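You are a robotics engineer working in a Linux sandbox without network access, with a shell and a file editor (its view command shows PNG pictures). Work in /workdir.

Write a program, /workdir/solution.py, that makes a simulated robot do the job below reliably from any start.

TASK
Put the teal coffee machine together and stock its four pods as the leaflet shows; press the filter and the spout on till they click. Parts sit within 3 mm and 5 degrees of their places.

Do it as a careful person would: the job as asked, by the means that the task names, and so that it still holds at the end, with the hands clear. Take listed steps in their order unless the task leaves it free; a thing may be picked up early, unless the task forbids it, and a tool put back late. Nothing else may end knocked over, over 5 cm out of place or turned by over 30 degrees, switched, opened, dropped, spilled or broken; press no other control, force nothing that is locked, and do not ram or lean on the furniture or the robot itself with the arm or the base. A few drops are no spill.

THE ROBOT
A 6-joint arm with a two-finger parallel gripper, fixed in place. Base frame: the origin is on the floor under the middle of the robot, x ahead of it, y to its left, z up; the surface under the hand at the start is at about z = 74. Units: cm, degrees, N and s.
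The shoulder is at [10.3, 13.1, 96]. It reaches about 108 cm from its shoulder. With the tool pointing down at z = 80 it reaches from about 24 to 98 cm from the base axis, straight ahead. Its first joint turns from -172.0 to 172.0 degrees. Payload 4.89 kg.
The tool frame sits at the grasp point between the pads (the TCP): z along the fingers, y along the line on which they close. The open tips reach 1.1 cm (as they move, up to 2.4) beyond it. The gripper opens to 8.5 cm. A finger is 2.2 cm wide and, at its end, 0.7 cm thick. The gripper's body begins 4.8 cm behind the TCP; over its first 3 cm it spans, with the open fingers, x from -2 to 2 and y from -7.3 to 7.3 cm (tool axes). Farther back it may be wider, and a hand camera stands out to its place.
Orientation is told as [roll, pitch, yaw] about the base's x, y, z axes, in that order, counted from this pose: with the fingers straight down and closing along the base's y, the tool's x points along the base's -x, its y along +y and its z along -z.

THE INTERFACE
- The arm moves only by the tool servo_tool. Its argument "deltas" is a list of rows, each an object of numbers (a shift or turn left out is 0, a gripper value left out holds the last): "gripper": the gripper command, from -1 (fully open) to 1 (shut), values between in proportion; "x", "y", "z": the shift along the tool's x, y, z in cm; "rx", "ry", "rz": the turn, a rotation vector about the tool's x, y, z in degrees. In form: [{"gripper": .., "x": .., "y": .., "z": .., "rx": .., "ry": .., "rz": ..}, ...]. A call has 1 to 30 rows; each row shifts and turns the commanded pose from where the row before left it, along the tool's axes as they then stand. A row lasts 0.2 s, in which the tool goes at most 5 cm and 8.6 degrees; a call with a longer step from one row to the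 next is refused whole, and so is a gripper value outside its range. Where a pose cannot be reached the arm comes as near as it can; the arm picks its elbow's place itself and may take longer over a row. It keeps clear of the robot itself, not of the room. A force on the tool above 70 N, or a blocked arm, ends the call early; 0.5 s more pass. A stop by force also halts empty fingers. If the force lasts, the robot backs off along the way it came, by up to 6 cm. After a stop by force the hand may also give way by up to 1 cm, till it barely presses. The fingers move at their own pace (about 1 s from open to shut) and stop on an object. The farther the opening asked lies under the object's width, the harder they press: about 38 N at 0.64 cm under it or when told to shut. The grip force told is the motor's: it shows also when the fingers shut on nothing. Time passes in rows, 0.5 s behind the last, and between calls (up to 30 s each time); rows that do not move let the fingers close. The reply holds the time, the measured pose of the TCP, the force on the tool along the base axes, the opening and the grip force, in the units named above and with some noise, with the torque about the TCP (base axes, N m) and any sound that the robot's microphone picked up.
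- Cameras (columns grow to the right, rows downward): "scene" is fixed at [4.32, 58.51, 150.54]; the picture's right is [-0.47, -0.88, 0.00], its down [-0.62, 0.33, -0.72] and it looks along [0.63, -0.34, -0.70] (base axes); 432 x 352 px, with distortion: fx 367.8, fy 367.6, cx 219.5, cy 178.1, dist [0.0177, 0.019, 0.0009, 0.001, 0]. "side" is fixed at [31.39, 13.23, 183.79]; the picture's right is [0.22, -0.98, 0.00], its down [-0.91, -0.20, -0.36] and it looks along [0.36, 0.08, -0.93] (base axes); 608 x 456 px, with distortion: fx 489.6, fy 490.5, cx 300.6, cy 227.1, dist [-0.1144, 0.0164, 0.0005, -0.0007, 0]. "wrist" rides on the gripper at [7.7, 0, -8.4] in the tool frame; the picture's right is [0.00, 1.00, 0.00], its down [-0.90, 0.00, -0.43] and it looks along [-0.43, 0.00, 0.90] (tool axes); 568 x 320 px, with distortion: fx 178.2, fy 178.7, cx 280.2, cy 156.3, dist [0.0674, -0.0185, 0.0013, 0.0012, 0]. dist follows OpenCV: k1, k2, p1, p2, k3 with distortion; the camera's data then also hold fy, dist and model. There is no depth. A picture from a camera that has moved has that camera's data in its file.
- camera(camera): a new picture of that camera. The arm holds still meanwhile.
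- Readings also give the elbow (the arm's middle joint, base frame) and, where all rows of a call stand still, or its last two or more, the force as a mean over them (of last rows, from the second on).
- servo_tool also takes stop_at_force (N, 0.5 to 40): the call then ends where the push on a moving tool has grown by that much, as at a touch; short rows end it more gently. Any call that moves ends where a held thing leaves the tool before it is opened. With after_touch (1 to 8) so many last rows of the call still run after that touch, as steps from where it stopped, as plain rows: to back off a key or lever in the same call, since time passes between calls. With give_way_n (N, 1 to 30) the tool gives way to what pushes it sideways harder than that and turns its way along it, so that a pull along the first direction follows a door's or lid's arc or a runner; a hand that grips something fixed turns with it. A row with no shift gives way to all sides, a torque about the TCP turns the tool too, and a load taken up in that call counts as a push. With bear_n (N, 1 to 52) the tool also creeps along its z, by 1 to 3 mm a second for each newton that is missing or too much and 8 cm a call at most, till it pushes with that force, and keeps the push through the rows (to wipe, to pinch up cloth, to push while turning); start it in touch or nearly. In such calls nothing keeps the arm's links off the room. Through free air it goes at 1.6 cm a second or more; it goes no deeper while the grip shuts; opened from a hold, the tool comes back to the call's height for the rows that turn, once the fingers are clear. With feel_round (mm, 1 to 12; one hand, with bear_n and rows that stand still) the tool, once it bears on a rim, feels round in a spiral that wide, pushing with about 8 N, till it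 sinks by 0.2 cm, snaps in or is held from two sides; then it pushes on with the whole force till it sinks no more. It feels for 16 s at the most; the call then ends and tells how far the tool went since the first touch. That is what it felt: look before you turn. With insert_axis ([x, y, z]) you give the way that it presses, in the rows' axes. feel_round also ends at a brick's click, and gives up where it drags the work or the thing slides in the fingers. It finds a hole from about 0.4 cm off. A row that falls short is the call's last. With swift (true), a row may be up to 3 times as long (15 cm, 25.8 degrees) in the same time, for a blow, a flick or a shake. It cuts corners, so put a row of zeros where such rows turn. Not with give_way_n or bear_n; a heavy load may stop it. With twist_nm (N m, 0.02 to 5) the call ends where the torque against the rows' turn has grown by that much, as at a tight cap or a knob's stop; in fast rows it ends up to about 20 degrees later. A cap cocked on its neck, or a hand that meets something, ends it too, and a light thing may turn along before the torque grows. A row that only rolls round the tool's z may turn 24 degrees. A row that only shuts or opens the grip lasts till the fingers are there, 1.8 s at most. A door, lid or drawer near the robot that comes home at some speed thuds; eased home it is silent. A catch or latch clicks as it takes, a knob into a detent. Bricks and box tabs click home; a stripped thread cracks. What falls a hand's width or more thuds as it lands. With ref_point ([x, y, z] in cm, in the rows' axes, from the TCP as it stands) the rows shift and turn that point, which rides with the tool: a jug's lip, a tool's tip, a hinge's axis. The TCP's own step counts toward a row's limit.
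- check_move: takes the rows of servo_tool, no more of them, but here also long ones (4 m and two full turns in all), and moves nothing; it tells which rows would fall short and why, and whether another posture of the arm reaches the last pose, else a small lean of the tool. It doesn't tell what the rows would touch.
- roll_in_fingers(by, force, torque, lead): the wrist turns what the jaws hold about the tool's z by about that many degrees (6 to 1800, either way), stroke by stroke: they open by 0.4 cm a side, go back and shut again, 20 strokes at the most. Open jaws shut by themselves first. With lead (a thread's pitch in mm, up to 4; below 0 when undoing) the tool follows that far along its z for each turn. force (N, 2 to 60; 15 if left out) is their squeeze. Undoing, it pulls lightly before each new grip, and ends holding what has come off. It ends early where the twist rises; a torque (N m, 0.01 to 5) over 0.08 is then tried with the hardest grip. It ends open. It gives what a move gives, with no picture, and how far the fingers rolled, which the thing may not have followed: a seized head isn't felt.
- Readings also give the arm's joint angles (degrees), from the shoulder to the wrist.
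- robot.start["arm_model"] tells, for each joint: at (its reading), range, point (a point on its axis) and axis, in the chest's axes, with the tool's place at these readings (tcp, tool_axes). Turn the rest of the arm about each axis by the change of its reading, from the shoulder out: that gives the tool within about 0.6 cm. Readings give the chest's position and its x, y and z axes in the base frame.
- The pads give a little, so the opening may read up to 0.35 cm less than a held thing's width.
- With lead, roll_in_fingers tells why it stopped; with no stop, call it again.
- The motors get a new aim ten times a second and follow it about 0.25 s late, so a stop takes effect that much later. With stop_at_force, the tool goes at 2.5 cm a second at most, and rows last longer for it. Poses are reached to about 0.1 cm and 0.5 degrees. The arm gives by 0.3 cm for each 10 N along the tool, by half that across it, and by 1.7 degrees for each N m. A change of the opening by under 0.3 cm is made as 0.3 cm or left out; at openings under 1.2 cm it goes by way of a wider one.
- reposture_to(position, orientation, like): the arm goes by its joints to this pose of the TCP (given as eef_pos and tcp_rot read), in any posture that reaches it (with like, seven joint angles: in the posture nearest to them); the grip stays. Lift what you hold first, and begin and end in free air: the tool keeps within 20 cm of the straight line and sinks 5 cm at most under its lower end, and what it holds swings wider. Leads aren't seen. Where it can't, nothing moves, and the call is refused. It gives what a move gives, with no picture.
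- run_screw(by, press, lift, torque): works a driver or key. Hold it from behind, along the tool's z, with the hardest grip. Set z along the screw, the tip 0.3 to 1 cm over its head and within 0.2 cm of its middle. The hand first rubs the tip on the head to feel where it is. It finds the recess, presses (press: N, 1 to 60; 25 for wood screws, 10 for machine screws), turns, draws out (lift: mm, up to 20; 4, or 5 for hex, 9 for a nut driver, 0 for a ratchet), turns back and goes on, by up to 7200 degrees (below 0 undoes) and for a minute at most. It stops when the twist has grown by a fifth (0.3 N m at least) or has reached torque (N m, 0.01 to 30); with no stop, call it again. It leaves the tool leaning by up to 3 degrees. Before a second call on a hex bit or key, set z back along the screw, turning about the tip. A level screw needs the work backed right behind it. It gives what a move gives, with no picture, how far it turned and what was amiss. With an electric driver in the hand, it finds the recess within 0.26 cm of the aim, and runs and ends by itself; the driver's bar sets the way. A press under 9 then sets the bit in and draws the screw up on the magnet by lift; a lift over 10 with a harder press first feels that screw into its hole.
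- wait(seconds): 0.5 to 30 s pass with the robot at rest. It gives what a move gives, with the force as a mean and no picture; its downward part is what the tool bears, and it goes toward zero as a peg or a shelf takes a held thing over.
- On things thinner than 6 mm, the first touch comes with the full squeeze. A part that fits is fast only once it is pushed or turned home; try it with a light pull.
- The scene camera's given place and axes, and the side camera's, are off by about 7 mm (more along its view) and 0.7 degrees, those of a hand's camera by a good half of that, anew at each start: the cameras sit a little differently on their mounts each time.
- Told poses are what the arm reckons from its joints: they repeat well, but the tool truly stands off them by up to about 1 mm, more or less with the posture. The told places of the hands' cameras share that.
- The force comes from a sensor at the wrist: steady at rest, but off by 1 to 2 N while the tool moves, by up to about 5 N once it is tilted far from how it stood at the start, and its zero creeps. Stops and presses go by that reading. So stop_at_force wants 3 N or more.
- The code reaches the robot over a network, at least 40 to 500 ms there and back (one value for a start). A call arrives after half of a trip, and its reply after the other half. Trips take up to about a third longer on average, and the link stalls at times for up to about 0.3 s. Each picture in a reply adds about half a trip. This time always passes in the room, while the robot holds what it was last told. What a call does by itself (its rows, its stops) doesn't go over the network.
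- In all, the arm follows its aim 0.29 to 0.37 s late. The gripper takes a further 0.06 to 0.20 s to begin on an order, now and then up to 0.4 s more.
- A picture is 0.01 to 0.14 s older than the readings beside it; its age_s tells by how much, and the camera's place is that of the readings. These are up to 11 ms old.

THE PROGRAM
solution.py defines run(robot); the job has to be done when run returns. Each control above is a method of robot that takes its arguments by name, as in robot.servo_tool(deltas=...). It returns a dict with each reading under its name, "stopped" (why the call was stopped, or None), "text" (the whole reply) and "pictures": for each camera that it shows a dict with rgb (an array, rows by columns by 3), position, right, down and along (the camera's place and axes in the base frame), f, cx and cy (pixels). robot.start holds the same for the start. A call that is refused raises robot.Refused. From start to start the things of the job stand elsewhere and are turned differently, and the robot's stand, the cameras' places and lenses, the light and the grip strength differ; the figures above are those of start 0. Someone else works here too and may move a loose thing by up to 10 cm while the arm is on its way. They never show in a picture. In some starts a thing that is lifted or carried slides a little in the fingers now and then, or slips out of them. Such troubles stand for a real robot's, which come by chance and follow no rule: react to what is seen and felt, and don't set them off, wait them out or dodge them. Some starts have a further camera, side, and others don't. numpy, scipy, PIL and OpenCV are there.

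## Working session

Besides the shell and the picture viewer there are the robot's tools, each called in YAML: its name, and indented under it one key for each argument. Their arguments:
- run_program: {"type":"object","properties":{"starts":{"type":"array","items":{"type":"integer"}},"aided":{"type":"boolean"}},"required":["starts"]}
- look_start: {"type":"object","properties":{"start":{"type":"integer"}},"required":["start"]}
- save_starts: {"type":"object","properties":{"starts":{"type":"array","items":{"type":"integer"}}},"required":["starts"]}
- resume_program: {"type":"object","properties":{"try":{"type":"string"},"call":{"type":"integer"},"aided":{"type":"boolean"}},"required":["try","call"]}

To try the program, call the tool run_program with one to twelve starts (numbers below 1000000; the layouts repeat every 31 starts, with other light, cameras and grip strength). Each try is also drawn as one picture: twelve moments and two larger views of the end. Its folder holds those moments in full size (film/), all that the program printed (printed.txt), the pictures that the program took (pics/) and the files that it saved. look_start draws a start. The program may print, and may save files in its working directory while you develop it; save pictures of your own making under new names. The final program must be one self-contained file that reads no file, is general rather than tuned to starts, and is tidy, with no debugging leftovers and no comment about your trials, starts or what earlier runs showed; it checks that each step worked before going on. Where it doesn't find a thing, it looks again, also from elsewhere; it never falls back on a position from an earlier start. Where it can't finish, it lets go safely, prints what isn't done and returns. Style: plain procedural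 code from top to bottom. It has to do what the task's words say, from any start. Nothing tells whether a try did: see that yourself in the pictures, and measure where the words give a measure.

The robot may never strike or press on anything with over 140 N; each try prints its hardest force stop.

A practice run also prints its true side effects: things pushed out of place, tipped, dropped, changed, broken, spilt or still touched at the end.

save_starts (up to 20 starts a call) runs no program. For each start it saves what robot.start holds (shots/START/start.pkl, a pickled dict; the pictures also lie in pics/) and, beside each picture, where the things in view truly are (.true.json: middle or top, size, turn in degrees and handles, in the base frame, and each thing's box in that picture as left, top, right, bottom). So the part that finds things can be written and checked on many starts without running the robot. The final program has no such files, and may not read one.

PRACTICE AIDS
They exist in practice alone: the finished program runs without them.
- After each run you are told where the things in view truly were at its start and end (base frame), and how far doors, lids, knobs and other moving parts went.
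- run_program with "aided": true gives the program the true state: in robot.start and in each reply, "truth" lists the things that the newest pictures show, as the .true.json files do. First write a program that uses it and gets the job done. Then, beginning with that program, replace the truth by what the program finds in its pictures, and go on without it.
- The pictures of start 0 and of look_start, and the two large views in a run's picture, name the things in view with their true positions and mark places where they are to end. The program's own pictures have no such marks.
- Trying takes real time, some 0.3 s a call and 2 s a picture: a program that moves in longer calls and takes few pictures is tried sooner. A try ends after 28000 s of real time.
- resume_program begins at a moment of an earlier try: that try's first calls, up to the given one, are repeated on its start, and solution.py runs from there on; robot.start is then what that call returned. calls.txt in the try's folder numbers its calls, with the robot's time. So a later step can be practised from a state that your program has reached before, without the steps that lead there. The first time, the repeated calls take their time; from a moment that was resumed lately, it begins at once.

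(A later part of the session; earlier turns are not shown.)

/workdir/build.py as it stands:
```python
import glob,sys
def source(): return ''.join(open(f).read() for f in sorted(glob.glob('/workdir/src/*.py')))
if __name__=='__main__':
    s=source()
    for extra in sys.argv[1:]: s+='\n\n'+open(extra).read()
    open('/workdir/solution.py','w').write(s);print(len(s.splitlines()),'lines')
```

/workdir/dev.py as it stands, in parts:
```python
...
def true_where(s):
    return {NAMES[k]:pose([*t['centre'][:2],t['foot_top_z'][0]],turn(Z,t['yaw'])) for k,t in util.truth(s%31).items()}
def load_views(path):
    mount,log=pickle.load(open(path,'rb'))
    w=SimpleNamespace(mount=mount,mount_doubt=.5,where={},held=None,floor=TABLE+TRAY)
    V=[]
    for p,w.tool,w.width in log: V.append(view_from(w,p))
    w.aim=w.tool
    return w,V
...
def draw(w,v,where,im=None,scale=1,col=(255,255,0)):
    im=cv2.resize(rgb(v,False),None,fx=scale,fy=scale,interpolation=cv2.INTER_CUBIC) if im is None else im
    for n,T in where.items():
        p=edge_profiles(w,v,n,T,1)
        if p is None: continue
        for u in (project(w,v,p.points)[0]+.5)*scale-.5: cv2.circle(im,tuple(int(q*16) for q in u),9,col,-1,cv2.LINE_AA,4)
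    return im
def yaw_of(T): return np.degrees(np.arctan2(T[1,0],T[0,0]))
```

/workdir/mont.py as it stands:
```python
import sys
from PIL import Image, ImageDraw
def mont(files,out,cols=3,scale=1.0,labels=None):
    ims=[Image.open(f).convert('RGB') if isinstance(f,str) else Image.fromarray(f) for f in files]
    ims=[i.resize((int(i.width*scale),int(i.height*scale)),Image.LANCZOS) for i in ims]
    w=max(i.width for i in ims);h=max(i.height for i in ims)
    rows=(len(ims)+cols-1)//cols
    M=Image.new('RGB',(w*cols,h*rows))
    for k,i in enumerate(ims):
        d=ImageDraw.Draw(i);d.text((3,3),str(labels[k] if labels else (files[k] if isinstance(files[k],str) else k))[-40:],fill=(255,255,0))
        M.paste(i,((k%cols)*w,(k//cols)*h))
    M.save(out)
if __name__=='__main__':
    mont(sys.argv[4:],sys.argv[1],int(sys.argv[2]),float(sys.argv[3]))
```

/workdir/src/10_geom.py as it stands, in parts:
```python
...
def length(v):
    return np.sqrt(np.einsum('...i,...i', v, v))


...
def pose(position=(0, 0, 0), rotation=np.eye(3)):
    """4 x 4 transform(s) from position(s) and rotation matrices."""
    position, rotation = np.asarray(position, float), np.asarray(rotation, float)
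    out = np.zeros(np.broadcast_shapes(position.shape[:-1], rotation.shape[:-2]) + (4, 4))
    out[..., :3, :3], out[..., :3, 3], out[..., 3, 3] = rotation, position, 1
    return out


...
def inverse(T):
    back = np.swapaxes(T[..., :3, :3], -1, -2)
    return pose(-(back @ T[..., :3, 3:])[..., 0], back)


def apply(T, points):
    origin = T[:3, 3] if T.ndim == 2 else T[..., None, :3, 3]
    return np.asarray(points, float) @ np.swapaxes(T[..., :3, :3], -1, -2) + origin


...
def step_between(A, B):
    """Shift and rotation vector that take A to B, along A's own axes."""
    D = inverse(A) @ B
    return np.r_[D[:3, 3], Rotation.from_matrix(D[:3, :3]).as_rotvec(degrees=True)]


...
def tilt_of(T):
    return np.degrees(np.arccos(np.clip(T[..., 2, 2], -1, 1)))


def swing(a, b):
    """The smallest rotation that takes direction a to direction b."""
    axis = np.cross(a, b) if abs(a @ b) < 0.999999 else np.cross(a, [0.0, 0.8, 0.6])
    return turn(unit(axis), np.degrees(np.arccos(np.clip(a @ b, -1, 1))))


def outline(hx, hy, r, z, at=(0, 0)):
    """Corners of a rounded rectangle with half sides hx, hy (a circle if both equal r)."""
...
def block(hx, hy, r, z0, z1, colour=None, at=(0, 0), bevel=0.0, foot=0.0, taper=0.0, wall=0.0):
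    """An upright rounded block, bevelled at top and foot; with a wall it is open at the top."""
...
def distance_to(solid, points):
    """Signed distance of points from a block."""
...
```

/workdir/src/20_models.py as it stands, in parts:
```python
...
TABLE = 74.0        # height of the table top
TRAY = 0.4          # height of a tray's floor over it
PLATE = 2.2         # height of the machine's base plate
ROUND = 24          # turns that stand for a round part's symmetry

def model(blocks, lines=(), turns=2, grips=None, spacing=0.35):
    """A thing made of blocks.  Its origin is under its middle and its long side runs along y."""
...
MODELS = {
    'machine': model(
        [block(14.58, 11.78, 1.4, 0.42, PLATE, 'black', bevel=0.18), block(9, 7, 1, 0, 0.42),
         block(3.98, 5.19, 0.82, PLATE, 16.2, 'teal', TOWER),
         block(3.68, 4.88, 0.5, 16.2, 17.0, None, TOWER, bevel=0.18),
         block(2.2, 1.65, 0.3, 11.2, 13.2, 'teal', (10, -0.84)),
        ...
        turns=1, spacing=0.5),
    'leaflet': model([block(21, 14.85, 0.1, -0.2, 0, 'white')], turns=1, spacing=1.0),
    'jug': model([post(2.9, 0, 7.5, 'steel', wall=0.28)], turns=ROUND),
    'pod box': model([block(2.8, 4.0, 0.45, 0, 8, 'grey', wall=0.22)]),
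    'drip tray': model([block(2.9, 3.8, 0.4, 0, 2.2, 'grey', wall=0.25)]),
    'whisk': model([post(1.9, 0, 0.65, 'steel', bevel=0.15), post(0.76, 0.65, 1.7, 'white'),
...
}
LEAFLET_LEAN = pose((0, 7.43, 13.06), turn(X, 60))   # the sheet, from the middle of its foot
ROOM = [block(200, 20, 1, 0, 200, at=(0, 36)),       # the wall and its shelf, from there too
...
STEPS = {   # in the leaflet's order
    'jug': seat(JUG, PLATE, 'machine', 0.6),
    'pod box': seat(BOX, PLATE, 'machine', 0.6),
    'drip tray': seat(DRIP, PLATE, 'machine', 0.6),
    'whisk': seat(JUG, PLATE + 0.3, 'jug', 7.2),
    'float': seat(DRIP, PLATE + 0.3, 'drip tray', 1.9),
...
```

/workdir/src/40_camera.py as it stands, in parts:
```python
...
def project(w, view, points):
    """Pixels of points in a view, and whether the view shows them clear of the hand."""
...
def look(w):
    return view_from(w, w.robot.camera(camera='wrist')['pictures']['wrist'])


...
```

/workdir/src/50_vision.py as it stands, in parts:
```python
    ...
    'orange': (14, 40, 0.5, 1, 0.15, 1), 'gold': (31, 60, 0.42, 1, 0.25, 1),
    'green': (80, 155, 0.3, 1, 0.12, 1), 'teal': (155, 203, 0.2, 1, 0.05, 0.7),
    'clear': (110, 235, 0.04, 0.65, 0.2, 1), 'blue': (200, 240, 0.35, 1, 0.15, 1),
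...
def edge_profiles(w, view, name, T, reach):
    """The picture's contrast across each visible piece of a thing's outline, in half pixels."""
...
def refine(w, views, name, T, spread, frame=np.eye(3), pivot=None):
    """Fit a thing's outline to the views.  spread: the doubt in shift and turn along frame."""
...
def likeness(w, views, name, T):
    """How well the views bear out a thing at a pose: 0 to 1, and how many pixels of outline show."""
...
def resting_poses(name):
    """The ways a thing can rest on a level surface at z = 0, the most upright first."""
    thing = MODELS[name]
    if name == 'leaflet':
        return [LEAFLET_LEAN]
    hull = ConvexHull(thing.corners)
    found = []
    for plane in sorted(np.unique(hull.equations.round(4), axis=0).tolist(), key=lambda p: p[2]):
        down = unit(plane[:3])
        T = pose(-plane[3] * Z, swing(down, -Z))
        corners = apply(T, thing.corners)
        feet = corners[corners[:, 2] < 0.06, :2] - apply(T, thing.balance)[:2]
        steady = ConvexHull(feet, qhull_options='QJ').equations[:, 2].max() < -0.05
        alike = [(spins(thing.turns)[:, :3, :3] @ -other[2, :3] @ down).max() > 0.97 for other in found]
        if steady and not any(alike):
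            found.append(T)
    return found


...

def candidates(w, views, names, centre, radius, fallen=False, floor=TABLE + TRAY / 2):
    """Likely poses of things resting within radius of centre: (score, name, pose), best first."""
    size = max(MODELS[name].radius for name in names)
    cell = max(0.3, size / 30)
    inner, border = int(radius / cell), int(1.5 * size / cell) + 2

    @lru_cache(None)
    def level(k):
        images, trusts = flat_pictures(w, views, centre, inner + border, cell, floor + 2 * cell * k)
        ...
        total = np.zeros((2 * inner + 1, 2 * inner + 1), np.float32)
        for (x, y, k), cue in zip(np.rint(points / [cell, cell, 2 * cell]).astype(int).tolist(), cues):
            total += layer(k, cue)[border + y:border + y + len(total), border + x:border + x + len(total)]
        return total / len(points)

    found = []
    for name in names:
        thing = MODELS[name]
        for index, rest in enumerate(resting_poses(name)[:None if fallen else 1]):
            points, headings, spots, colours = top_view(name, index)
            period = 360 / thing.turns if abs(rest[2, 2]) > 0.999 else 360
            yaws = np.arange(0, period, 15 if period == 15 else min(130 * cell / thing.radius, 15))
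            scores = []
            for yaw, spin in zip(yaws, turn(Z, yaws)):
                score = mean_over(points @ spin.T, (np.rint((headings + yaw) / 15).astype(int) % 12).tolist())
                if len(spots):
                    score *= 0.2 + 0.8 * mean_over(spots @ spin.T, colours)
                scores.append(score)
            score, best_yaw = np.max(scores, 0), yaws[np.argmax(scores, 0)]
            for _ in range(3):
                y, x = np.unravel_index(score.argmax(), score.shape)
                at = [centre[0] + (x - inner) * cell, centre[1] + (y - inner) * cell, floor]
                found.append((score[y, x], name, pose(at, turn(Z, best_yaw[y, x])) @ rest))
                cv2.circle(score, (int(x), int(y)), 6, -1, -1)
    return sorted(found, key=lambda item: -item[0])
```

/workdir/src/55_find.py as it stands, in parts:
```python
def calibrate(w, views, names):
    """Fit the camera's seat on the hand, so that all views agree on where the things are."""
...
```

View /workdir/v/a.png

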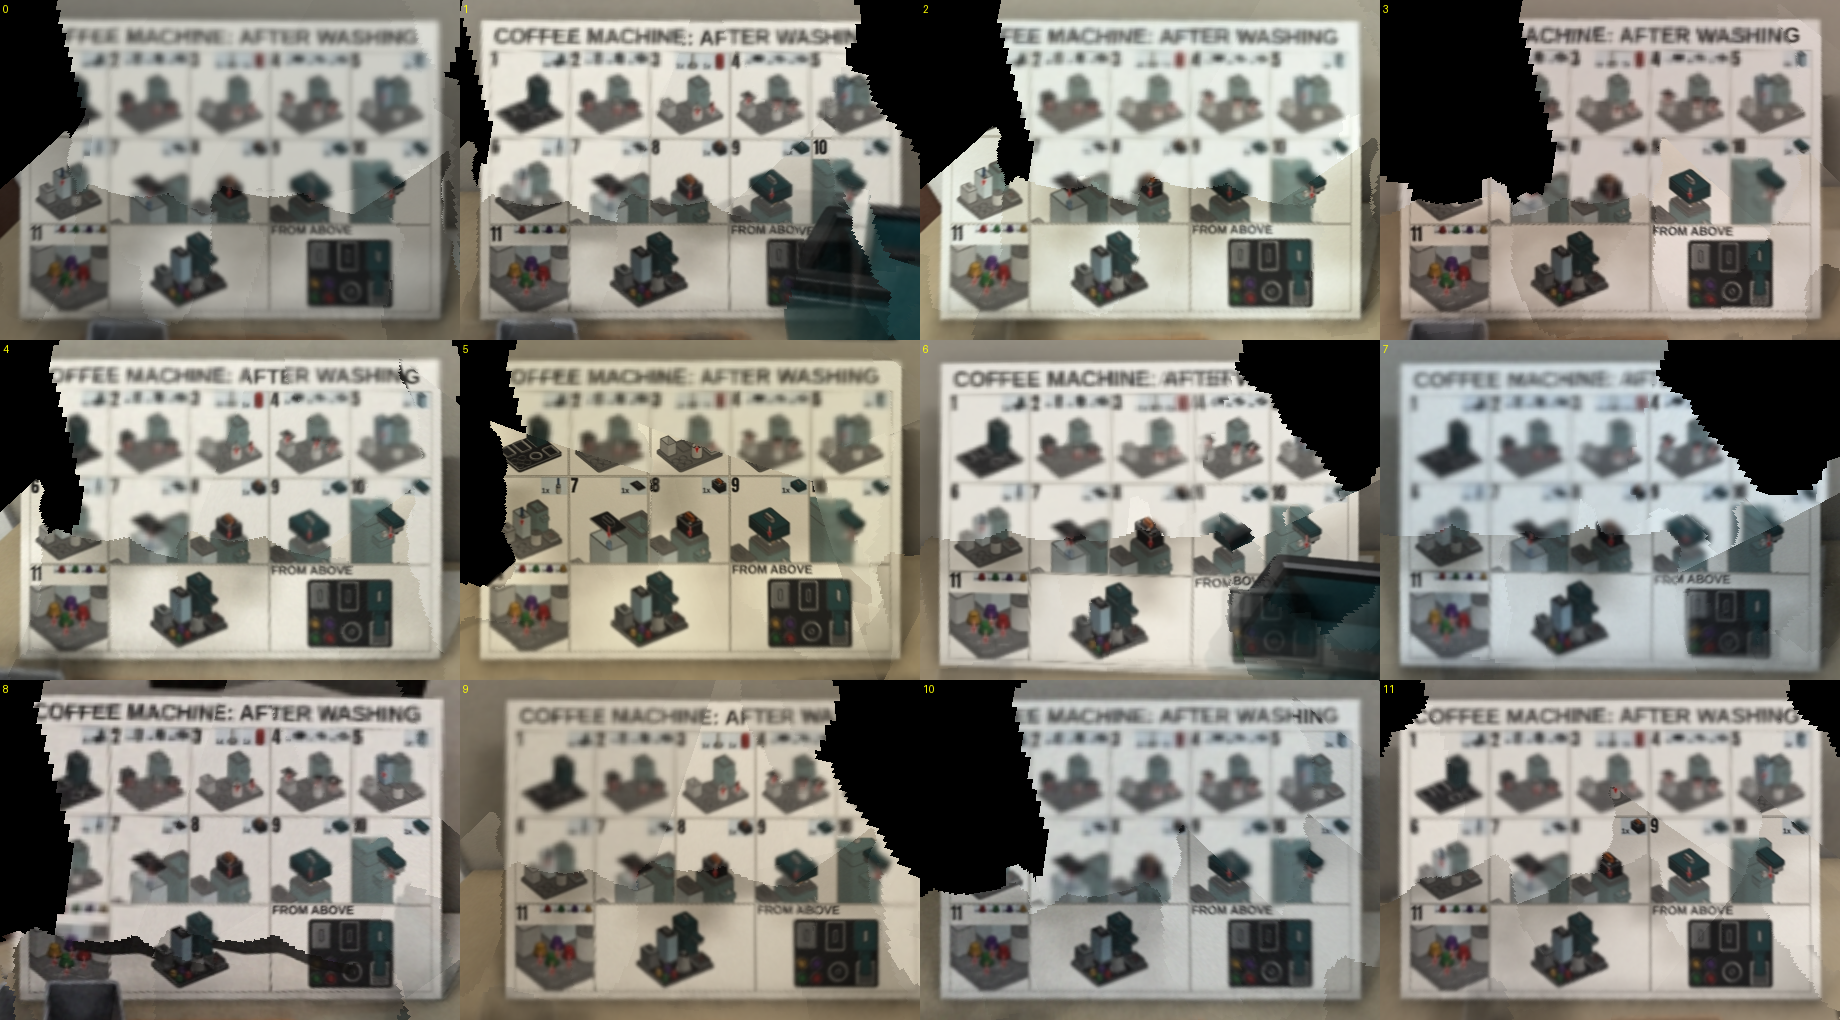

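```bash
cd /workdir && cat >> dev.py <<'E'
np.set_printoptions(suppress=True,linewidth=220,precision=2)
def crop(w,v,p,cm=7,px=220,gamma=.75,where=None):
    u=project(w,v,np.array([p]))[0][0];size=cm*v.lens[0,0]/apply(inverse(v.tool@w.mount),p)[2];k=px/2/size
    A=np.array([[k,0,px/2-k*u[0]],[0,k,px/2-k*u[1]]],float)
    im=cv2.warpAffine((255*(v.image.clip(0,255)/255)**gamma).astype(np.uint8),A,(px,px),flags=cv2.INTER_CUBIC)
    for n,T in (where or {}).items():
        e=edge_profiles(w,v,n,T,1)
        if e:
            for q in project(w,v,e.points)[0]@A[:,:2].T+A[:,2]: cv2.circle(im,tuple(int(a*16) for a in q),10,(255,255,0),-1,cv2.LINE_AA,4)
    return im
E
cat > e10.py <<'E'
exec(open('/workdir/dev.py').read())
cal=pickle.load(open('cal12c.pkl','rb'))
ims=[];lab=[]
for s in range(12):
    w,V=load_views(f'runs/009_start{s}/look.pkl');w.mount,w.where=cal[s];tw=true_where(s)
    F=pose(tw['machine'][:3,3],(w.where['leaflet']@inverse(LEAFLET_LEAN))[:3,:3])
    sc,n,T=candidates(w,V[4:8],['spout'],apply(F,[-34,1,0]),20,True,75)[0]
    p=apply(T,MODELS['spout'].centre)
    ims+=[crop(w,v,p) for v in V[4:8]];lab+=[f'{s} {sc:.2f}']*4
mont(ims,'v/a.png',8,labels=lab)
print([r[2].round(2) for r in resting_poses('spout')])
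E
python3 e10.py
```

```text
[array([ 0.02, -0.18,  0.98,  0.69]), array([-0.  ,  0.89,  0.45,  3.08]), array([ 0.97, -0.  ,  0.24,  1.36]), array([-0.97,  0.  ,  0.24,  1.36]), array([0.  , 0.98, 0.21, 3.37]), array([-0.  , -1.  ,  0.07,  3.68]), array([-0. , -0. , -1. ,  2.8])]
```

View /workdir/v/a.png

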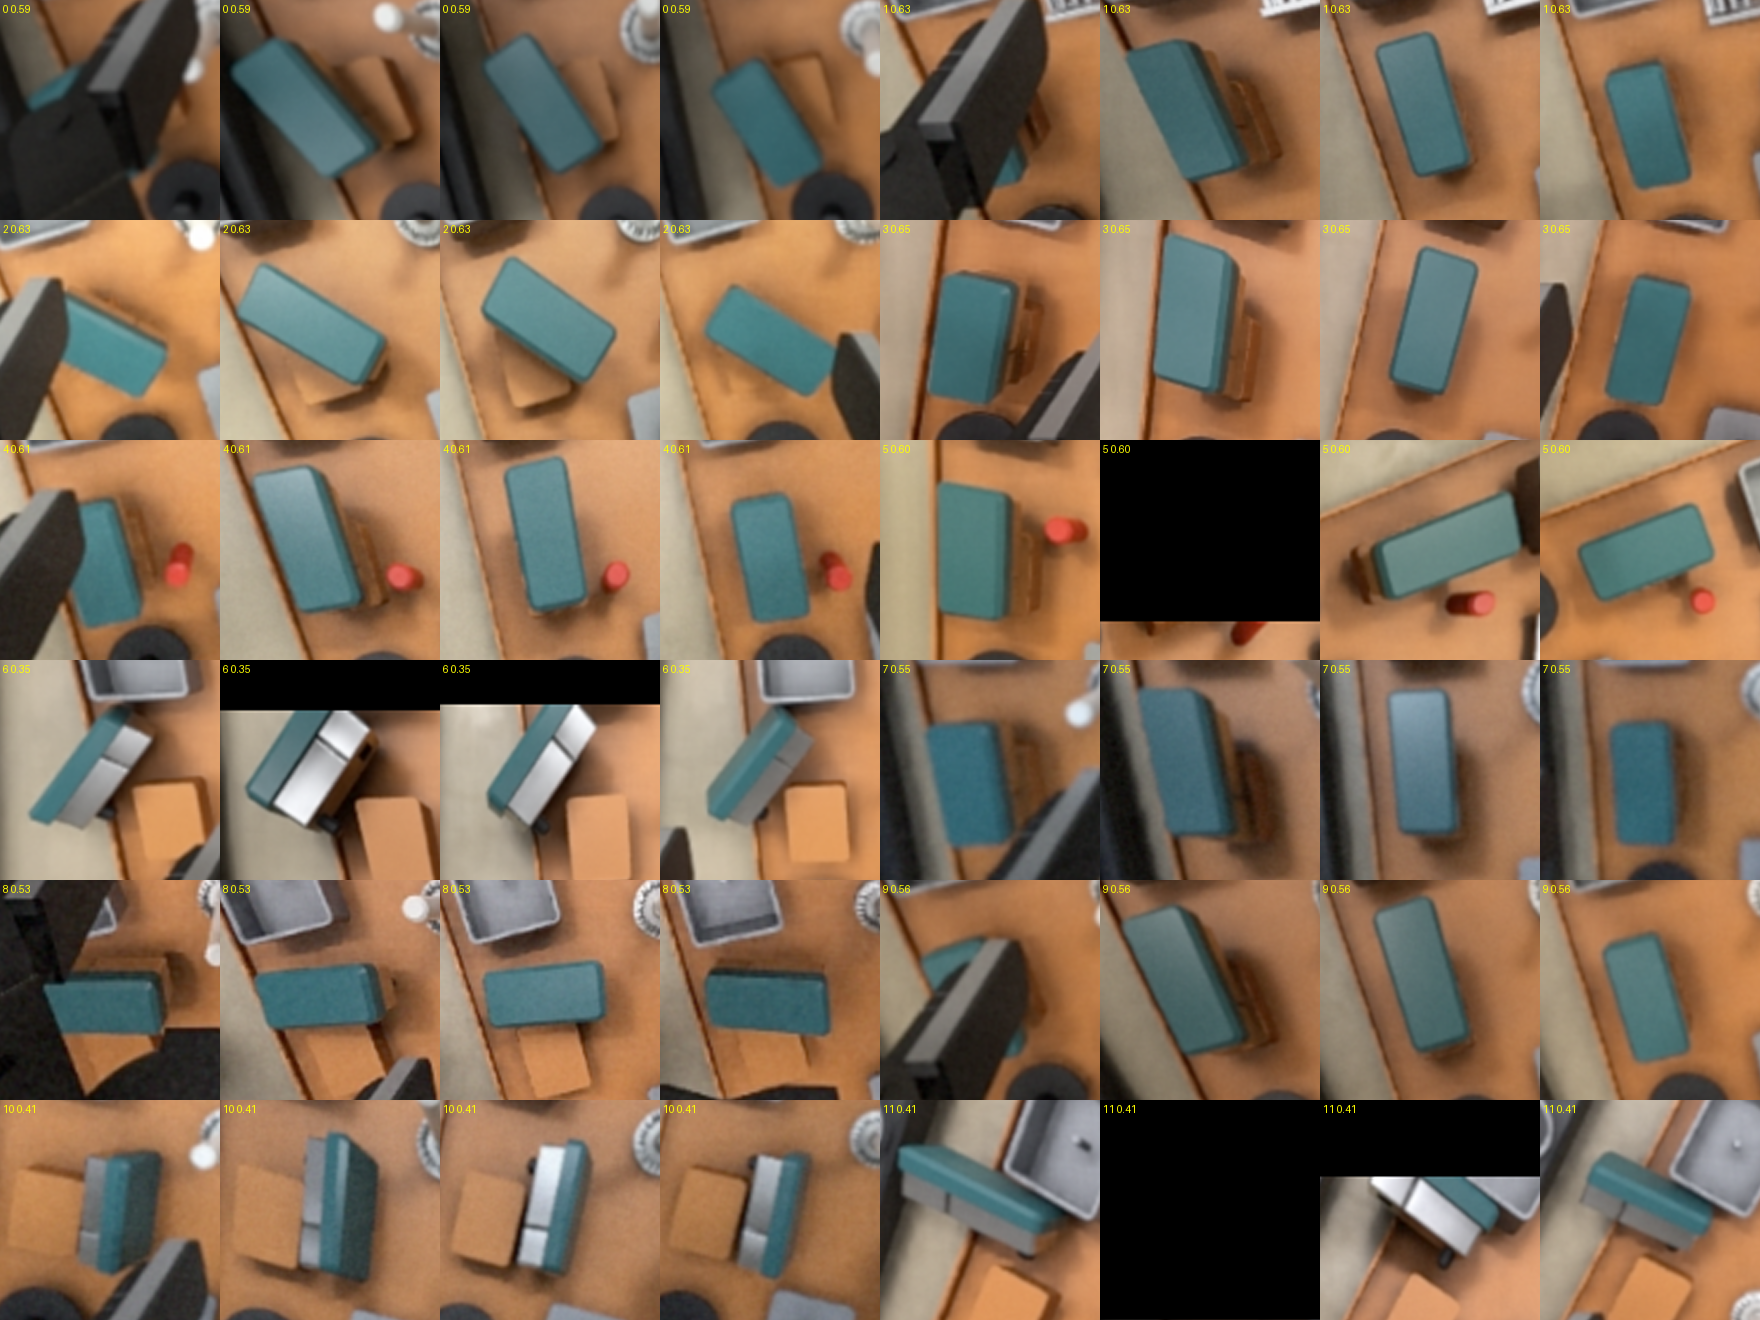

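```bash
cd /workdir && python3 - <<'E'
s=open('src/20_models.py').read()
s=s.replace("""    'leaflet': model([block(21, 14.85, 0.1, -0.2, 0, 'white')], turns=1, spacing=1.0),""",
"""    'leaflet': model([block(21, 14.85, 0.1, -0.2, 0, 'white')],
                     [outline(4.2, 3.35, 0.4, 0, (12, -10.35)), outline(3.9, 3.15, 0, 0, (-16.1, -10.55))],
                     turns=1, spacing=1.0),""")
s=s.replace("""model([block(2.9, 3.8, 0.4, 0, 2.2, 'grey', wall=0.25)]),""","""model([block(2.9, 3.8, 0.45, 0, 2.2, 'grey', wall=0.22)],
                       [outline(2.66, 3.56, 0.2, 0.3)]),""")
open('src/20_models.py','w').write(s)
s=open('src/50_vision.py').read()
s=s.replace("'teal': (155, 203, 0.2, 1, 0.05, 0.7)","'teal': (145, 210, 0.17, 1, 0.05, 0.7)")
s=s.replace("""    if name == 'leaflet':
        return [LEAFLET_LEAN]
    hull = ConvexHull(thing.corners)
    found = []
""","""    if name == 'leaflet':
        return [LEAFLET_LEAN]
    hull = ConvexHull(thing.corners)
    found = []
""").replace("""            found.append(T)
    return found
""","""            found.append(T)
    return found + [pose(STAND * Z)] * (name == 'spout')
""")
s=s.replace("found.append((score[y, x], name,","found.append((score[y, x] * (0.75 if index else 1), name,")
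open('src/50_vision.py','w').write(s)
s=open('src/20_models.py').read()
s=s.replace("ROUND = 24 ","STAND = 1.6         # height of the block that the spout may rest on\nROUND = 24 ")
open('src/20_models.py','w').write(s)
E
cat >> src/55_find.py <<'E'


def overlap(name, T, other, place):
    """How deep two things at these poses would reach into each other."""
    return max(-distance_to(solid, apply(inverse(A) @ B, MODELS[b].skin.at)).min()
               for a, A, b, B in ((name, T, other, place), (other, place, name, T))
               for solid in MODELS[a].blocks)


def matches(w, views, names, centre, radius, fallen=True, floor=TABLE + TRAY / 2):
    """The things' likely poses near centre, fitted to the views: (merit, name, pose)."""
    found, tried = [], dict.fromkeys(names, 0)
    for score, name, T in candidates(w, views, names, centre, radius, fallen, floor):
        tried[name] += 1
        if score > 0.1 and tried[name] <= 6:
            size, lean = max(0.3, MODELS[name].radius / 20), 5 if name == 'spout' else 0.7
            T = refine(w, views, name, T, [size, size, 0.2, lean, lean, min(4, 40 / MODELS[name].radius)])
            found.append((likeness(w, views, name, T)[0] * np.sqrt(score), name, T))
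    return found


def adopt(w, found, least):
    """Take the best matches first, each thing once, and none where another thing is."""
    taken = []
    for merit, name, T in sorted(found, key=lambda item: -item[0]):
        middle = apply(T, MODELS[name].centre)
        near = [other for other, place in w.where.items() if other != name and length(
            apply(place, MODELS[other].centre) - middle) < MODELS[name].radius + MODELS[other].radius]
        if merit > least and name not in taken and all(overlap(name, T, o, w.where[o]) < 0.35 for o in near):
            w.where[name] = T
            taken.append(name)
    return taken
E
cat > e11.py <<'E'
exec(open('/workdir/dev.py').read())
out={};given=pickle.load(open('given.pkl','rb'))
for s in map(int,sys.argv[1:]):
    w,V=load_views(f'runs/009_start{s}/look.pkl');t=time.time();tw=true_where(s);txt=''
    for n in ('machine','leaflet'):
        f=matches(w,V[:4],[n],[55,0],70,False,TABLE);adopt(w,f,.1);txt+=f'{n} {np.array([a[0] for a in f])} '
    F=pose(w.where['machine'][:3,3],(w.where['leaflet']@inverse(LEAFLET_LEAN))[:3,:3])
    print('start',s,txt,step_between(given[s][0],w.where['leaflet']))
    adopt(w,matches(w,V[8:12],['machine'],F[:2,3],12,False,TABLE),.1)
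    calibrate(w,V[8:12],['machine'])
    calibrate(w,V[4:],['machine'])
    f=[]
    for x,views in ((-34,V[4:8]),(34,V[12:16])): f+=matches(w,views,list(STEPS),apply(F,[x,1,0]),26)
    adopt(w,f,.1)
    for n in STEPS:
        r=sorted([a for a in f if a[1]==n],key=lambda a:-a[0])
        if n not in w.where: print('   missing',n);continue
        T=w.where[n];m=[a[0] for a in r if a[2] is T][0];d=length(T[:2,3]-tw[n][:2,3]) if n in tw else 0
        alt=[a[0] for a in r if length(a[2][:2,3]-T[:2,3])>3 or abs(tilt_of(a[2])-tilt_of(T))>20]+[0]
        if m<.3 or d>.3 or alt[0]>.8*m or tilt_of(T)>3: print(f'   {n:10s} merit {m:.2f} alt {alt[0]:.2f} d {d:.2f} z {T[2,3]:.2f} tilt {tilt_of(T):.0f}')
    calibrate(w,V[4:],list(w.where))
    print('   time',round(time.time()-t,1),'filter r',length(w.where.get('filter',np.eye(4))[:2,3]-[6,0]).round(1))
    pickle.dump((w.mount,w.where),open(f'v/found{s}.pkl','wb'))
E
export OMP_NUM_THREADS=1; python3 e11.py 0 1 2 3 4 5 > v/o1 & python3 e11.py 6 7 8 9 10 11 > v/o2; wait; cat v/o1 v/o2
```

```text
start 0 machine [0.31 0.08 0.08] leaflet [0.37 0.16 0.13]  [ 0.06 -0.14 -1.5  -0.19  0.01  0.15]
start 6 machine [0.51 0.16 0.07] leaflet [0.4  0.13 0.05]  [-0.36 -0.98  2.09  0.73 -1.07 -0.95]Traceback (most recent call last):
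  File "/workdir/e11.py", line 13, in <module>
    for x,views in ((-34,V[4:8]),(34,V[12:16])): f+=matches(w,views,list(STEPS),apply(F,[x,1,0]),26)
                                                    ~~~~~~~^^^^^^^^^^^^^^^^^^^^^^^^^^^^^^^^^^^^^^^^^
  File "prog", line 896, in matches
  File "prog", line 844, in candidates
  File "prog", line 832, in mean_over
ValueError: operands could not be broadcast together with shapes (173,173) (173,0) (173,173) 
Traceback (most recent call last):
  File "/workdir/e11.py", line 13, in <module>
    for x,views in ((-34,V[4:8]),(34,V[12:16])): f+=matches(w,views,list(STEPS),apply(F,[x,1,0]),26)
                                                    ~~~~~~~^^^^^^^^^^^^^^^^^^^^^^^^^^^^^^^^^^^^^^^^^
  File "prog", line 896, in matches
  File "prog", line 844, in candidates
  File "prog", line 832, in mean_over
ValueError: operands could not be broadcast together with shapes (173,173) (173,0) (173,173) 
```

```bash
cd /workdir && python3 - <<'E'
s=open('src/50_vision.py').read()
s=s.replace("""        T = pose(-plane[3] * Z, swing(down, -Z))
""","""        T = pose(-plane[3] * Z - swing(down, -Z) @ thing.centre * [1, 1, 0], swing(down, -Z))
""")
open('src/50_vision.py','w').write(s)
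s=open('e11.py').read()
s=s.replace("    f=[]\n","    adopt(w,matches(w,V,['leaflet'],apply(w.where['leaflet'],[0,-14.85,0]),6,False,TABLE),.1);print('   leaflet',step_between(given[s][0],w.where['leaflet']))\n    f=[]\n")
open('e11.py','w').write(s)
E
export OMP_NUM_THREADS=1; python3 e11.py 0 1 2 3 4 5 > v/o1 & python3 e11.py 6 7 8 9 10 11 > v/o2; wait; cat v/o1 v/o2
```

```text
start 0 machine [0.31 0.08 0.08] leaflet [0.37 0.16 0.13]  [ 0.06 -0.14 -1.5  -0.19  0.01  0.15]
   leaflet [-0.09 -0.36 -0.61 -0.12  0.37  0.11]
   jug        merit 0.51 alt 0.42 d 0.07 z 74.37 tilt 0
   pod box    merit 0.31 alt 0.25 d 0.13 z 73.98 tilt 1
   drip tray  merit 0.51 alt 0.46 d 0.06 z 76.62 tilt 180
   float      merit 0.19 alt 0.27 d 0.10 z 74.07 tilt 0
   tank       merit 0.31 alt 0.30 d 0.08 z 88.35 tilt 180
   filter     merit 0.24 alt 0.25 d 0.00 z 74.08 tilt 0
   time 14.1 filter r 104.8
start 1 machine [0.44 0.08 0.14] leaflet [0.37 0.11 0.16]  [ 0.23  0.59 -0.29  0.32 -0.22 -0.06]
   leaflet [ 0.1   0.83 -0.32  0.48  0.72 -0.3 ]
   drip tray  merit 0.54 alt 0.53 d 0.10 z 74.27 tilt 1
   float      merit 0.59 alt 0.49 d 0.08 z 74.05 tilt 0
   time 14.9 filter r 102.8
start 2 machine [0.41 0.08 0.11] leaflet [0.44 0.22 0.06]  [ 0.61 -0.   -1.13 -0.74 -3.19  0.31]
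   leaflet [ 0.29 -0.2  -0.47 -0.97 -2.1   0.68]
   drip tray  merit 0.54 alt 0.52 d 0.16 z 76.63 tilt 180
   float      merit 0.41 alt 0.36 d 0.20 z 74.32 tilt 0
   tank       merit 0.43 alt 0.38 d 0.20 z 74.14 tilt 0
   time 15.1 filter r 99.5
start 3 machine [0.45 0.1  0.09] leaflet [0.41 0.15 0.19]  [ 0.93 -1.04  0.35  1.16  0.45 -0.43]
   leaflet [ 0.37 -0.65  0.28  0.49 -0.37 -0.36]
   jug        merit 0.40 alt 0.37 d 0.12 z 74.11 tilt 0
   drip tray  merit 0.49 alt 0.45 d 0.14 z 74.30 tilt 1
   float      merit 0.27 alt 0.25 d 0.05 z 74.10 tilt 0
   spout      merit 0.45 alt 0.24 d 0.00 z 76.07 tilt 9
   time 15.0 filter r 96.9
start 4 machine [0.36 0.11 0.1 ] leaflet [0.34 0.09 0.16]  [ 0.6   0.23 -0.38  0.72 -0.25  0.31]
   leaflet [ 0.91  0.14 -0.01  1.5   0.32  0.21]
   jug        merit 0.52 alt 0.42 d 0.09 z 74.30 tilt 0
   drip tray  merit 0.55 alt 0.53 d 0.02 z 76.69 tilt 180
   float      merit 0.34 alt 0.32 d 0.04 z 74.32 tilt 0
   time 13.5 filter r 99.9
start 5 machine [0.35 0.08 0.05] leaflet [0.53 0.17 0.21]  [ 0.44 -1.21  0.46  1.07  1.09  0.25]
   leaflet [-0.33 -0.86  0.14  1.38 -0.09 -0.01]
   drip tray  merit 0.43 alt 0.38 d 0.05 z 74.20 tilt 1
   whisk      merit 0.21 alt 0.21 d 0.16 z 74.27 tilt 0
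   float      merit 0.39 alt 0.33 d 0.11 z 74.29 tilt 0
   cup grid   merit 0.50 alt 0.40 d 0.13 z 74.36 tilt 0
   tank       merit 0.36 alt 0.30 d 0.05 z 74.23 tilt 0
   time 13.6 filter r 97.3
start 6 machine [0.51 0.16 0.07] leaflet [0.4  0.13 0.05]  [-0.36 -0.98  2.09  0.73 -1.07 -0.95]
   leaflet [-0.22 -1.15  1.91  0.64 -1.68 -0.89]
   jug        merit 0.55 alt 0.45 d 0.07 z 74.25 tilt 0
   drip tray  merit 0.58 alt 0.55 d 0.13 z 76.55 tilt 180
   float      merit 0.33 alt 0.31 d 0.08 z 74.23 tilt 0
   cup grid   merit 0.55 alt 0.45 d 0.05 z 74.30 tilt 0
   tank       merit 0.39 alt 0.34 d 0.06 z 74.40 tilt 0
   spout      merit 0.35 alt 0.21 d 0.00 z 76.01 tilt 69
   time 13.9 filter r 89.5
start 7 machine [0.42 0.14 0.09] leaflet [0.42 0.1  0.13]  [ 0.36 -1.1   1.22  0.15 -1.97 -0.07]
   leaflet [ 0.37 -1.32  2.16  0.45 -0.49 -0.22]
   drip tray  merit 0.45 alt 0.41 d 0.18 z 76.51 tilt 180
   whisk      merit 0.31 alt 0.32 d 0.17 z 74.41 tilt 0
   float      merit 0.43 alt 0.24 d 1.45 z 74.95 tilt 90
   tank       merit 0.39 alt 0.32 d 0.06 z 74.35 tilt 0
   filter     merit 0.27 alt 0.10 d 0.00 z 74.34 tilt 0
   time 14.6 filter r 95.6
start 8 machine [0.37 0.07 0.07] leaflet [0.34 0.17 0.15]  [ 0.33  0.8  -1.28  1.4  -5.22 -2.18]
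   leaflet [-0.07  0.33  0.16  1.57  0.07 -0.32]
   drip tray  merit 0.47 alt 0.45 d 0.02 z 74.30 tilt 1
   float      merit 0.59 alt 0.52 d 0.05 z 74.05 tilt 0
   cup grid   merit 0.50 alt 0.43 d 0.04 z 74.36 tilt 0
   missing tank
   spout      merit 0.53 alt 0.26 d 0.00 z 75.05 tilt 11
   time 15.2 filter r 100.9
start 9 machine [0.41 0.14 0.09] leaflet [0.42 0.14 0.12]  [ 2.52 -0.63  1.57 -0.03 -0.33 -0.65]
   leaflet [ 2.43 -0.86  1.28 -0.88 -0.82 -0.33]
   drip tray  merit 0.45 alt 0.44 d 0.10 z 76.66 tilt 180
   float      merit 0.40 alt 0.33 d 0.02 z 74.21 tilt 0
   time 15.0 filter r 92.3
start 10 machine [0.41 0.12 0.09] leaflet [0.4  0.17 0.31]  [ 1.25 -0.82  0.45  0.44 -3.75  0.19]
   leaflet [ 0.51 -0.7   0.52 -0.07 -1.49  0.42]
   drip tray  merit 0.53 alt 0.50 d 0.02 z 76.55 tilt 180
   whisk      merit 0.31 alt 0.29 d 0.08 z 74.44 tilt 0
   float      merit 0.42 alt 0.38 d 0.02 z 74.30 tilt 0
   spout      merit 0.38 alt 0.23 d 0.00 z 75.72 tilt 76
   time 13.7 filter r 100.2
start 11 machine [0.51 0.11 0.11] leaflet [0.43 0.12 0.16]  [-0.06 -0.16  0.14 -0.65 -0.77 -0.01]
   leaflet [ 0.14 -0.02  0.31  0.66  0.12 -0.22]
   drip tray  merit 0.56 alt 0.49 d 0.02 z 76.63 tilt 180
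   whisk      merit 0.36 alt 0.43 d 0.05 z 74.48 tilt 0
   float      merit 0.33 alt 0.29 d 0.08 z 74.15 tilt 0
   tank       merit 0.32 alt 0.32 d 0.13 z 74.27 tilt 0
   filter     merit 0.26 alt 0.16 d 0.00 z 74.42 tilt 0
   spout      merit 0.36 alt 0.22 d 0.00 z 76.15 tilt 75
   time 13.7 filter r 87.3
```

```bash
cd /workdir && python3 - <<'E'
s=open('src/50_vision.py').read()
s=s.replace("found.append((score[y, x] * (0.75 if index else 1), name,","found.append((score[y, x] * (1 if rest[2, 2] > 0.9 else 0.55), name,")
s=s.replace("resting_poses(name)[:None if fallen else 1]","resting_poses(name)[:None if fallen or name in TOPPLY else 1]")
open('src/50_vision.py','w').write(s)
s=open('src/20_models.py').read()
s=s.replace("LEAFLET_LEAN = ","TOPPLY = ('float', 'spout')                          # these may lie any way up\nLEAFLET_LEAN = ")
open('src/20_models.py','w').write(s)
s=open('src/55_find.py').read()
s=s.replace("radius, fallen=True, floor","radius, fallen=False, floor")
open('src/55_find.py','w').write(s)
E
cat > e12.py <<'E'
exec(open('/workdir/dev.py').read())
s=8
w,V=load_views(f'runs/009_start{s}/look.pkl');w.mount,w.where=pickle.load(open(f'v/found{s}.pkl','rb'));tw=true_where(s)
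F=pose(w.where['machine'][:3,3],(w.where['leaflet']@inverse(LEAFLET_LEAN))[:3,:3])
print(apply(inverse(F),tw['tank'][:3,3]))
for m,n,T in matches(w,V[12:16],['tank'],apply(F,[34,1,0]),26): print(m,T[:3,3]-tw['tank'][:3,3],{o:round(overlap(n,T,o,w.where[o]),2) for o in w.where if length(w.where[o][:3,3]-T[:3,3])<12})
mont([draw(w,v,w.where,scale=1.5) for v in V[12:16]],'v/a.png',2)
E
python3 e12.py
```

```text
[42.67 20.67  0.01]
0.07087717473890862 [-18.78   2.68  -0.18] {'red pod': np.float64(-4.09), 'purple pod': np.float64(-3.91), 'hood': np.float64(1.75), 'gold pod': np.float64(-4.37), 'brew unit': np.float64(-2.91)}
0.068966603509371 [-17.45   4.36  -0.06] {'hood': np.float64(1.84), 'gold pod': np.float64(-5.1), 'brew unit': np.float64(-0.76), 'filter': np.float64(-4.28)}
0.06493765326297093 [-17.54   2.14  -0.12] {'red pod': np.float64(-6.26), 'purple pod': np.float64(-5.96), 'hood': np.float64(1.77), 'gold pod': np.float64(-2.31), 'brew unit': np.float64(-4.28)}
```

View /workdir/v/a.png

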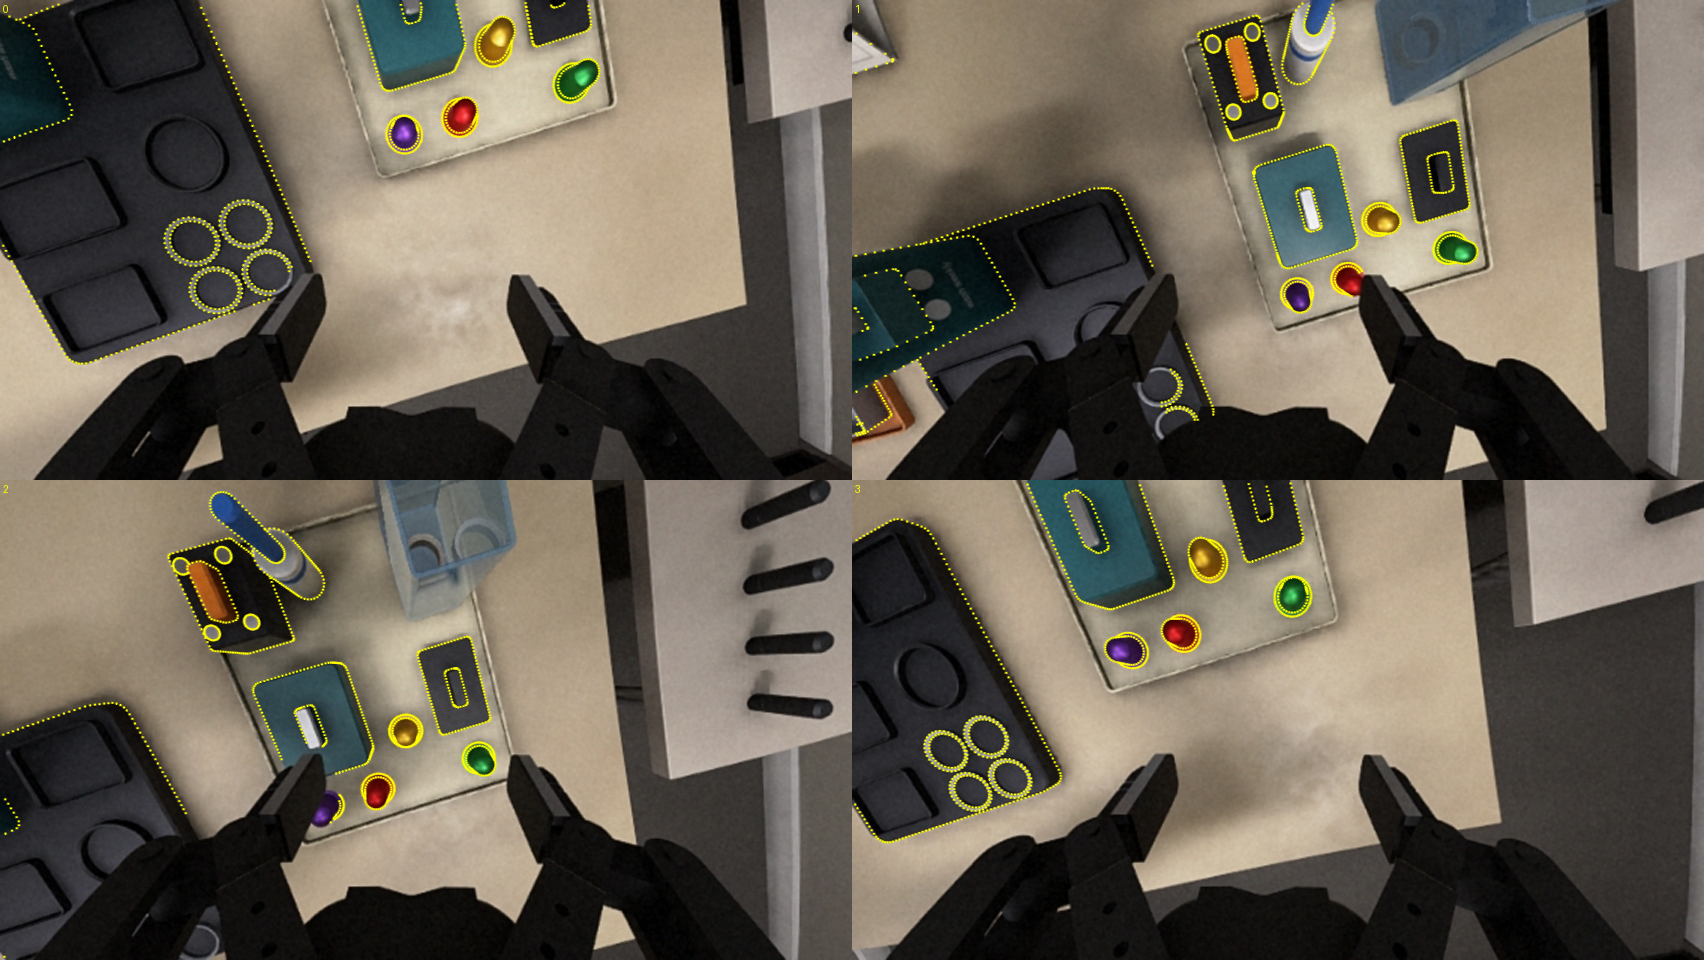

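```bash
cd /workdir && cat > e13.py <<'E'
exec(open('/workdir/dev.py').read())
given=pickle.load(open('given.pkl','rb'))
for s in range(31):
    tw=true_where(s);F=given[s][0]@inverse(LEAFLET_LEAN);M=apply(inverse(F),tw['machine'][:3,3])
    P=np.array([apply(inverse(F),T[:3,3])-M for n,T in tw.items() if n!='machine'])[:,:2]
    L,R=P[P[:,0]<0],P[P[:,0]>0]
    r=lambda n:int(length(tw[n][:2,3]-[6,0]))
    print(s,'M',M[:2].round(),'yaw',int(yaw_of(inverse(F)@tw['machine'])),'rob',apply(inverse(F),[6,0,0])[:2].round(),'L',L.min(0).round(),L.max(0).round(),'R',R.min(0).round(),R.max(0).round(),'r',r('machine'),r('jug'),r('pod box'),r('tank'),r('tank lid'),r('brew unit'),r('hood'))
E
python3 e13.py
```

```text
0 M [ 29. -20.] yaw 174 rob [ -7. -77.] L [-45.  -8.] [-22.  13.] R [ 23. -10.] [40. 12.] r 67 60 70 101 92 90 83
1 M [ 23. -21.] yaw 79 rob [-12. -77.] L [-46.  -7.] [-22.  16.] R [26. -7.] [45. 16.] r 66 60 70 106 95 95 87
2 M [ 30. -20.] yaw 0 rob [ -1. -85.] L [-45.  -9.] [-28.  12.] R [ 23. -12.] [44. 15.] r 71 66 76 106 99 92 87
3 M [ 26. -22.] yaw -2 rob [  4. -83.] L [-47.  -8.] [-24.  14.] R [ 23. -13.] [44. 18.] r 65 68 77 100 91 89 84
4 M [ 26. -19.] yaw 3 rob [ -4. -79.] L [-45. -10.] [-27.  12.] R [22. -4.] [43. 20.] r 68 64 74 106 98 94 87
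5 M [ 25. -16.] yaw 3 rob [ -4. -88.] L [-42. -17.] [-23.   5.] R [ 23. -17.] [42.  5.] r 78 67 77 105 96 94 89
6 M [ 25. -21.] yaw 80 rob [-10. -74.] L [-42. -16.] [-24.   8.] R [ 26. -12.] [44. 12.] r 63 51 61 99 93 88 80
7 M [ 25. -21.] yaw 0 rob [-13. -74.] L [-45. -15.] [-21.  11.] R [26. -7.] [45. 15.] r 64 52 62 105 98 93 87
8 M [ 24. -29.] yaw 94 rob [ -6. -87.] L [-46.  -5.] [-23.  22.] R [26. -1.] [44. 21.] r 65 70 80 107 98 96 88
9 M [ 25. -21.] yaw 6 rob [-15. -81.] L [-42. -11.] [-24.  10.] R [ 22. -11.] [46. 10.] r 71 58 68 103 97 96 86
10 M [ 24. -23.] yaw 0 rob [  1. -85.] L [-39. -11.] [-22.  13.] R [23. -9.] [41. 14.] r 65 65 74 98 89 88 80
11 M [ 31. -19.] yaw 1 rob [  1. -72.] L [-47. -12.] [-24.  13.] R [ 25. -12.] [41. 12.] r 60 54 64 94 87 83 75
12 M [ 23. -22.] yaw -1 rob [ -9. -78.] L [-41. -13.] [-24.  14.] R [23. -8.] [42. 12.] r 65 62 70 101 92 89 82
13 M [ 26. -20.] yaw -2 rob [-11. -70.] L [-42. -10.] [-23.  13.] R [22. -7.] [46. 15.] r 63 50 61 100 88 88 82
14 M [ 25. -15.] yaw -1 rob [ -2. -84.] L [-47. -20.] [-22.   9.] R [ 23. -18.] [41.  3.] r 74 66 76 98 90 88 80
15 M [ 26. -18.] yaw -5 rob [ -9. -78.] L [-47.  -9.] [-23.  11.] R [ 21. -12.] [45. 10.] r 69 60 70 100 93 90 83
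16 M [ 27. -22.] yaw -3 rob [  4. -82.] L [-48.  -8.] [-23.  14.] R [25. -5.] [43. 19.] r 66 66 76 103 95 92 85
17 M [ 26. -25.] yaw 93 rob [  1. -78.] L [-42.  -7.] [-22.  15.] R [25. -1.] [44. 22.] r 59 58 68 101 92 90 82
18 M [ 25. -21.] yaw 68 rob [ -9. -76.] L [-45.  -4.] [-20.  21.] R [22. -1.] [43. 23.] r 64 65 75 107 97 100 89
19 M [ 25. -21.] yaw 79 rob [  2. -89.] L [-39.  -8.] [-22.  12.] R [ 24. -11.] [47. 12.] r 72 72 82 102 93 93 84
20 M [ 23. -19.] yaw -2 rob [ -1. -85.] L [-45. -10.] [-22.  12.] R [22. -7.] [40. 16.] r 68 66 54 101 91 92 83
21 M [ 30. -19.] yaw 4 rob [  8. -82.] L [-40.  -9.] [-22.  12.] R [22. -9.] [40. 12.] r 67 66 76 98 88 88 79
22 M [ 25. -17.] yaw 1 rob [ -6. -87.] L [-46. -13.] [-23.   9.] R [ 22. -14.] [43. 11.] r 78 70 80 108 98 100 90
23 M [ 24. -18.] yaw -1 rob [ -6. -77.] L [-43. -10.] [-26.  10.] R [ 23. -13.] [41.  9.] r 67 61 71 98 89 87 79
24 M [ 25. -21.] yaw -90 rob [ 13. -78.] L [-42. -15.] [-25.  12.] R [ 20. -12.] [37. 11.] r 58 65 74 81 75 75 65
25 M [ 24. -18.] yaw 7 rob [  0. -84.] L [-39. -12.] [-23.  12.] R [ 26. -14.] [46.  9.] r 69 66 76 100 89 88 81
26 M [ 25. -21.] yaw 4 rob [  1. -81.] L [-43. -13.] [-26.  12.] R [ 22. -13.] [46. 14.] r 64 62 72 94 86 84 76
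27 M [ 30. -23.] yaw -81 rob [ -7. -70.] L [-43.  -8.] [-25.  13.] R [20. -7.] [40. 15.] r 60 52 62 96 85 84 78
28 M [ 25. -21.] yaw -78 rob [-15. -70.] L [-46.  -9.] [-23.  14.] R [20. -7.] [40. 16.] r 63 51 61 98 93 90 83
29 M [ 26. -22.] yaw 1 rob [ -3. -78.] L [-40. -14.] [-23.  14.] R [22. -8.] [46. 14.] r 64 61 70 98 89 87 78
30 M [ 25. -16.] yaw -2 rob [  2. -84.] L [-39. -14.] [-23.   7.] R [ 23. -15.] [43.  9.] r 70 64 74 98 90 86 79
```

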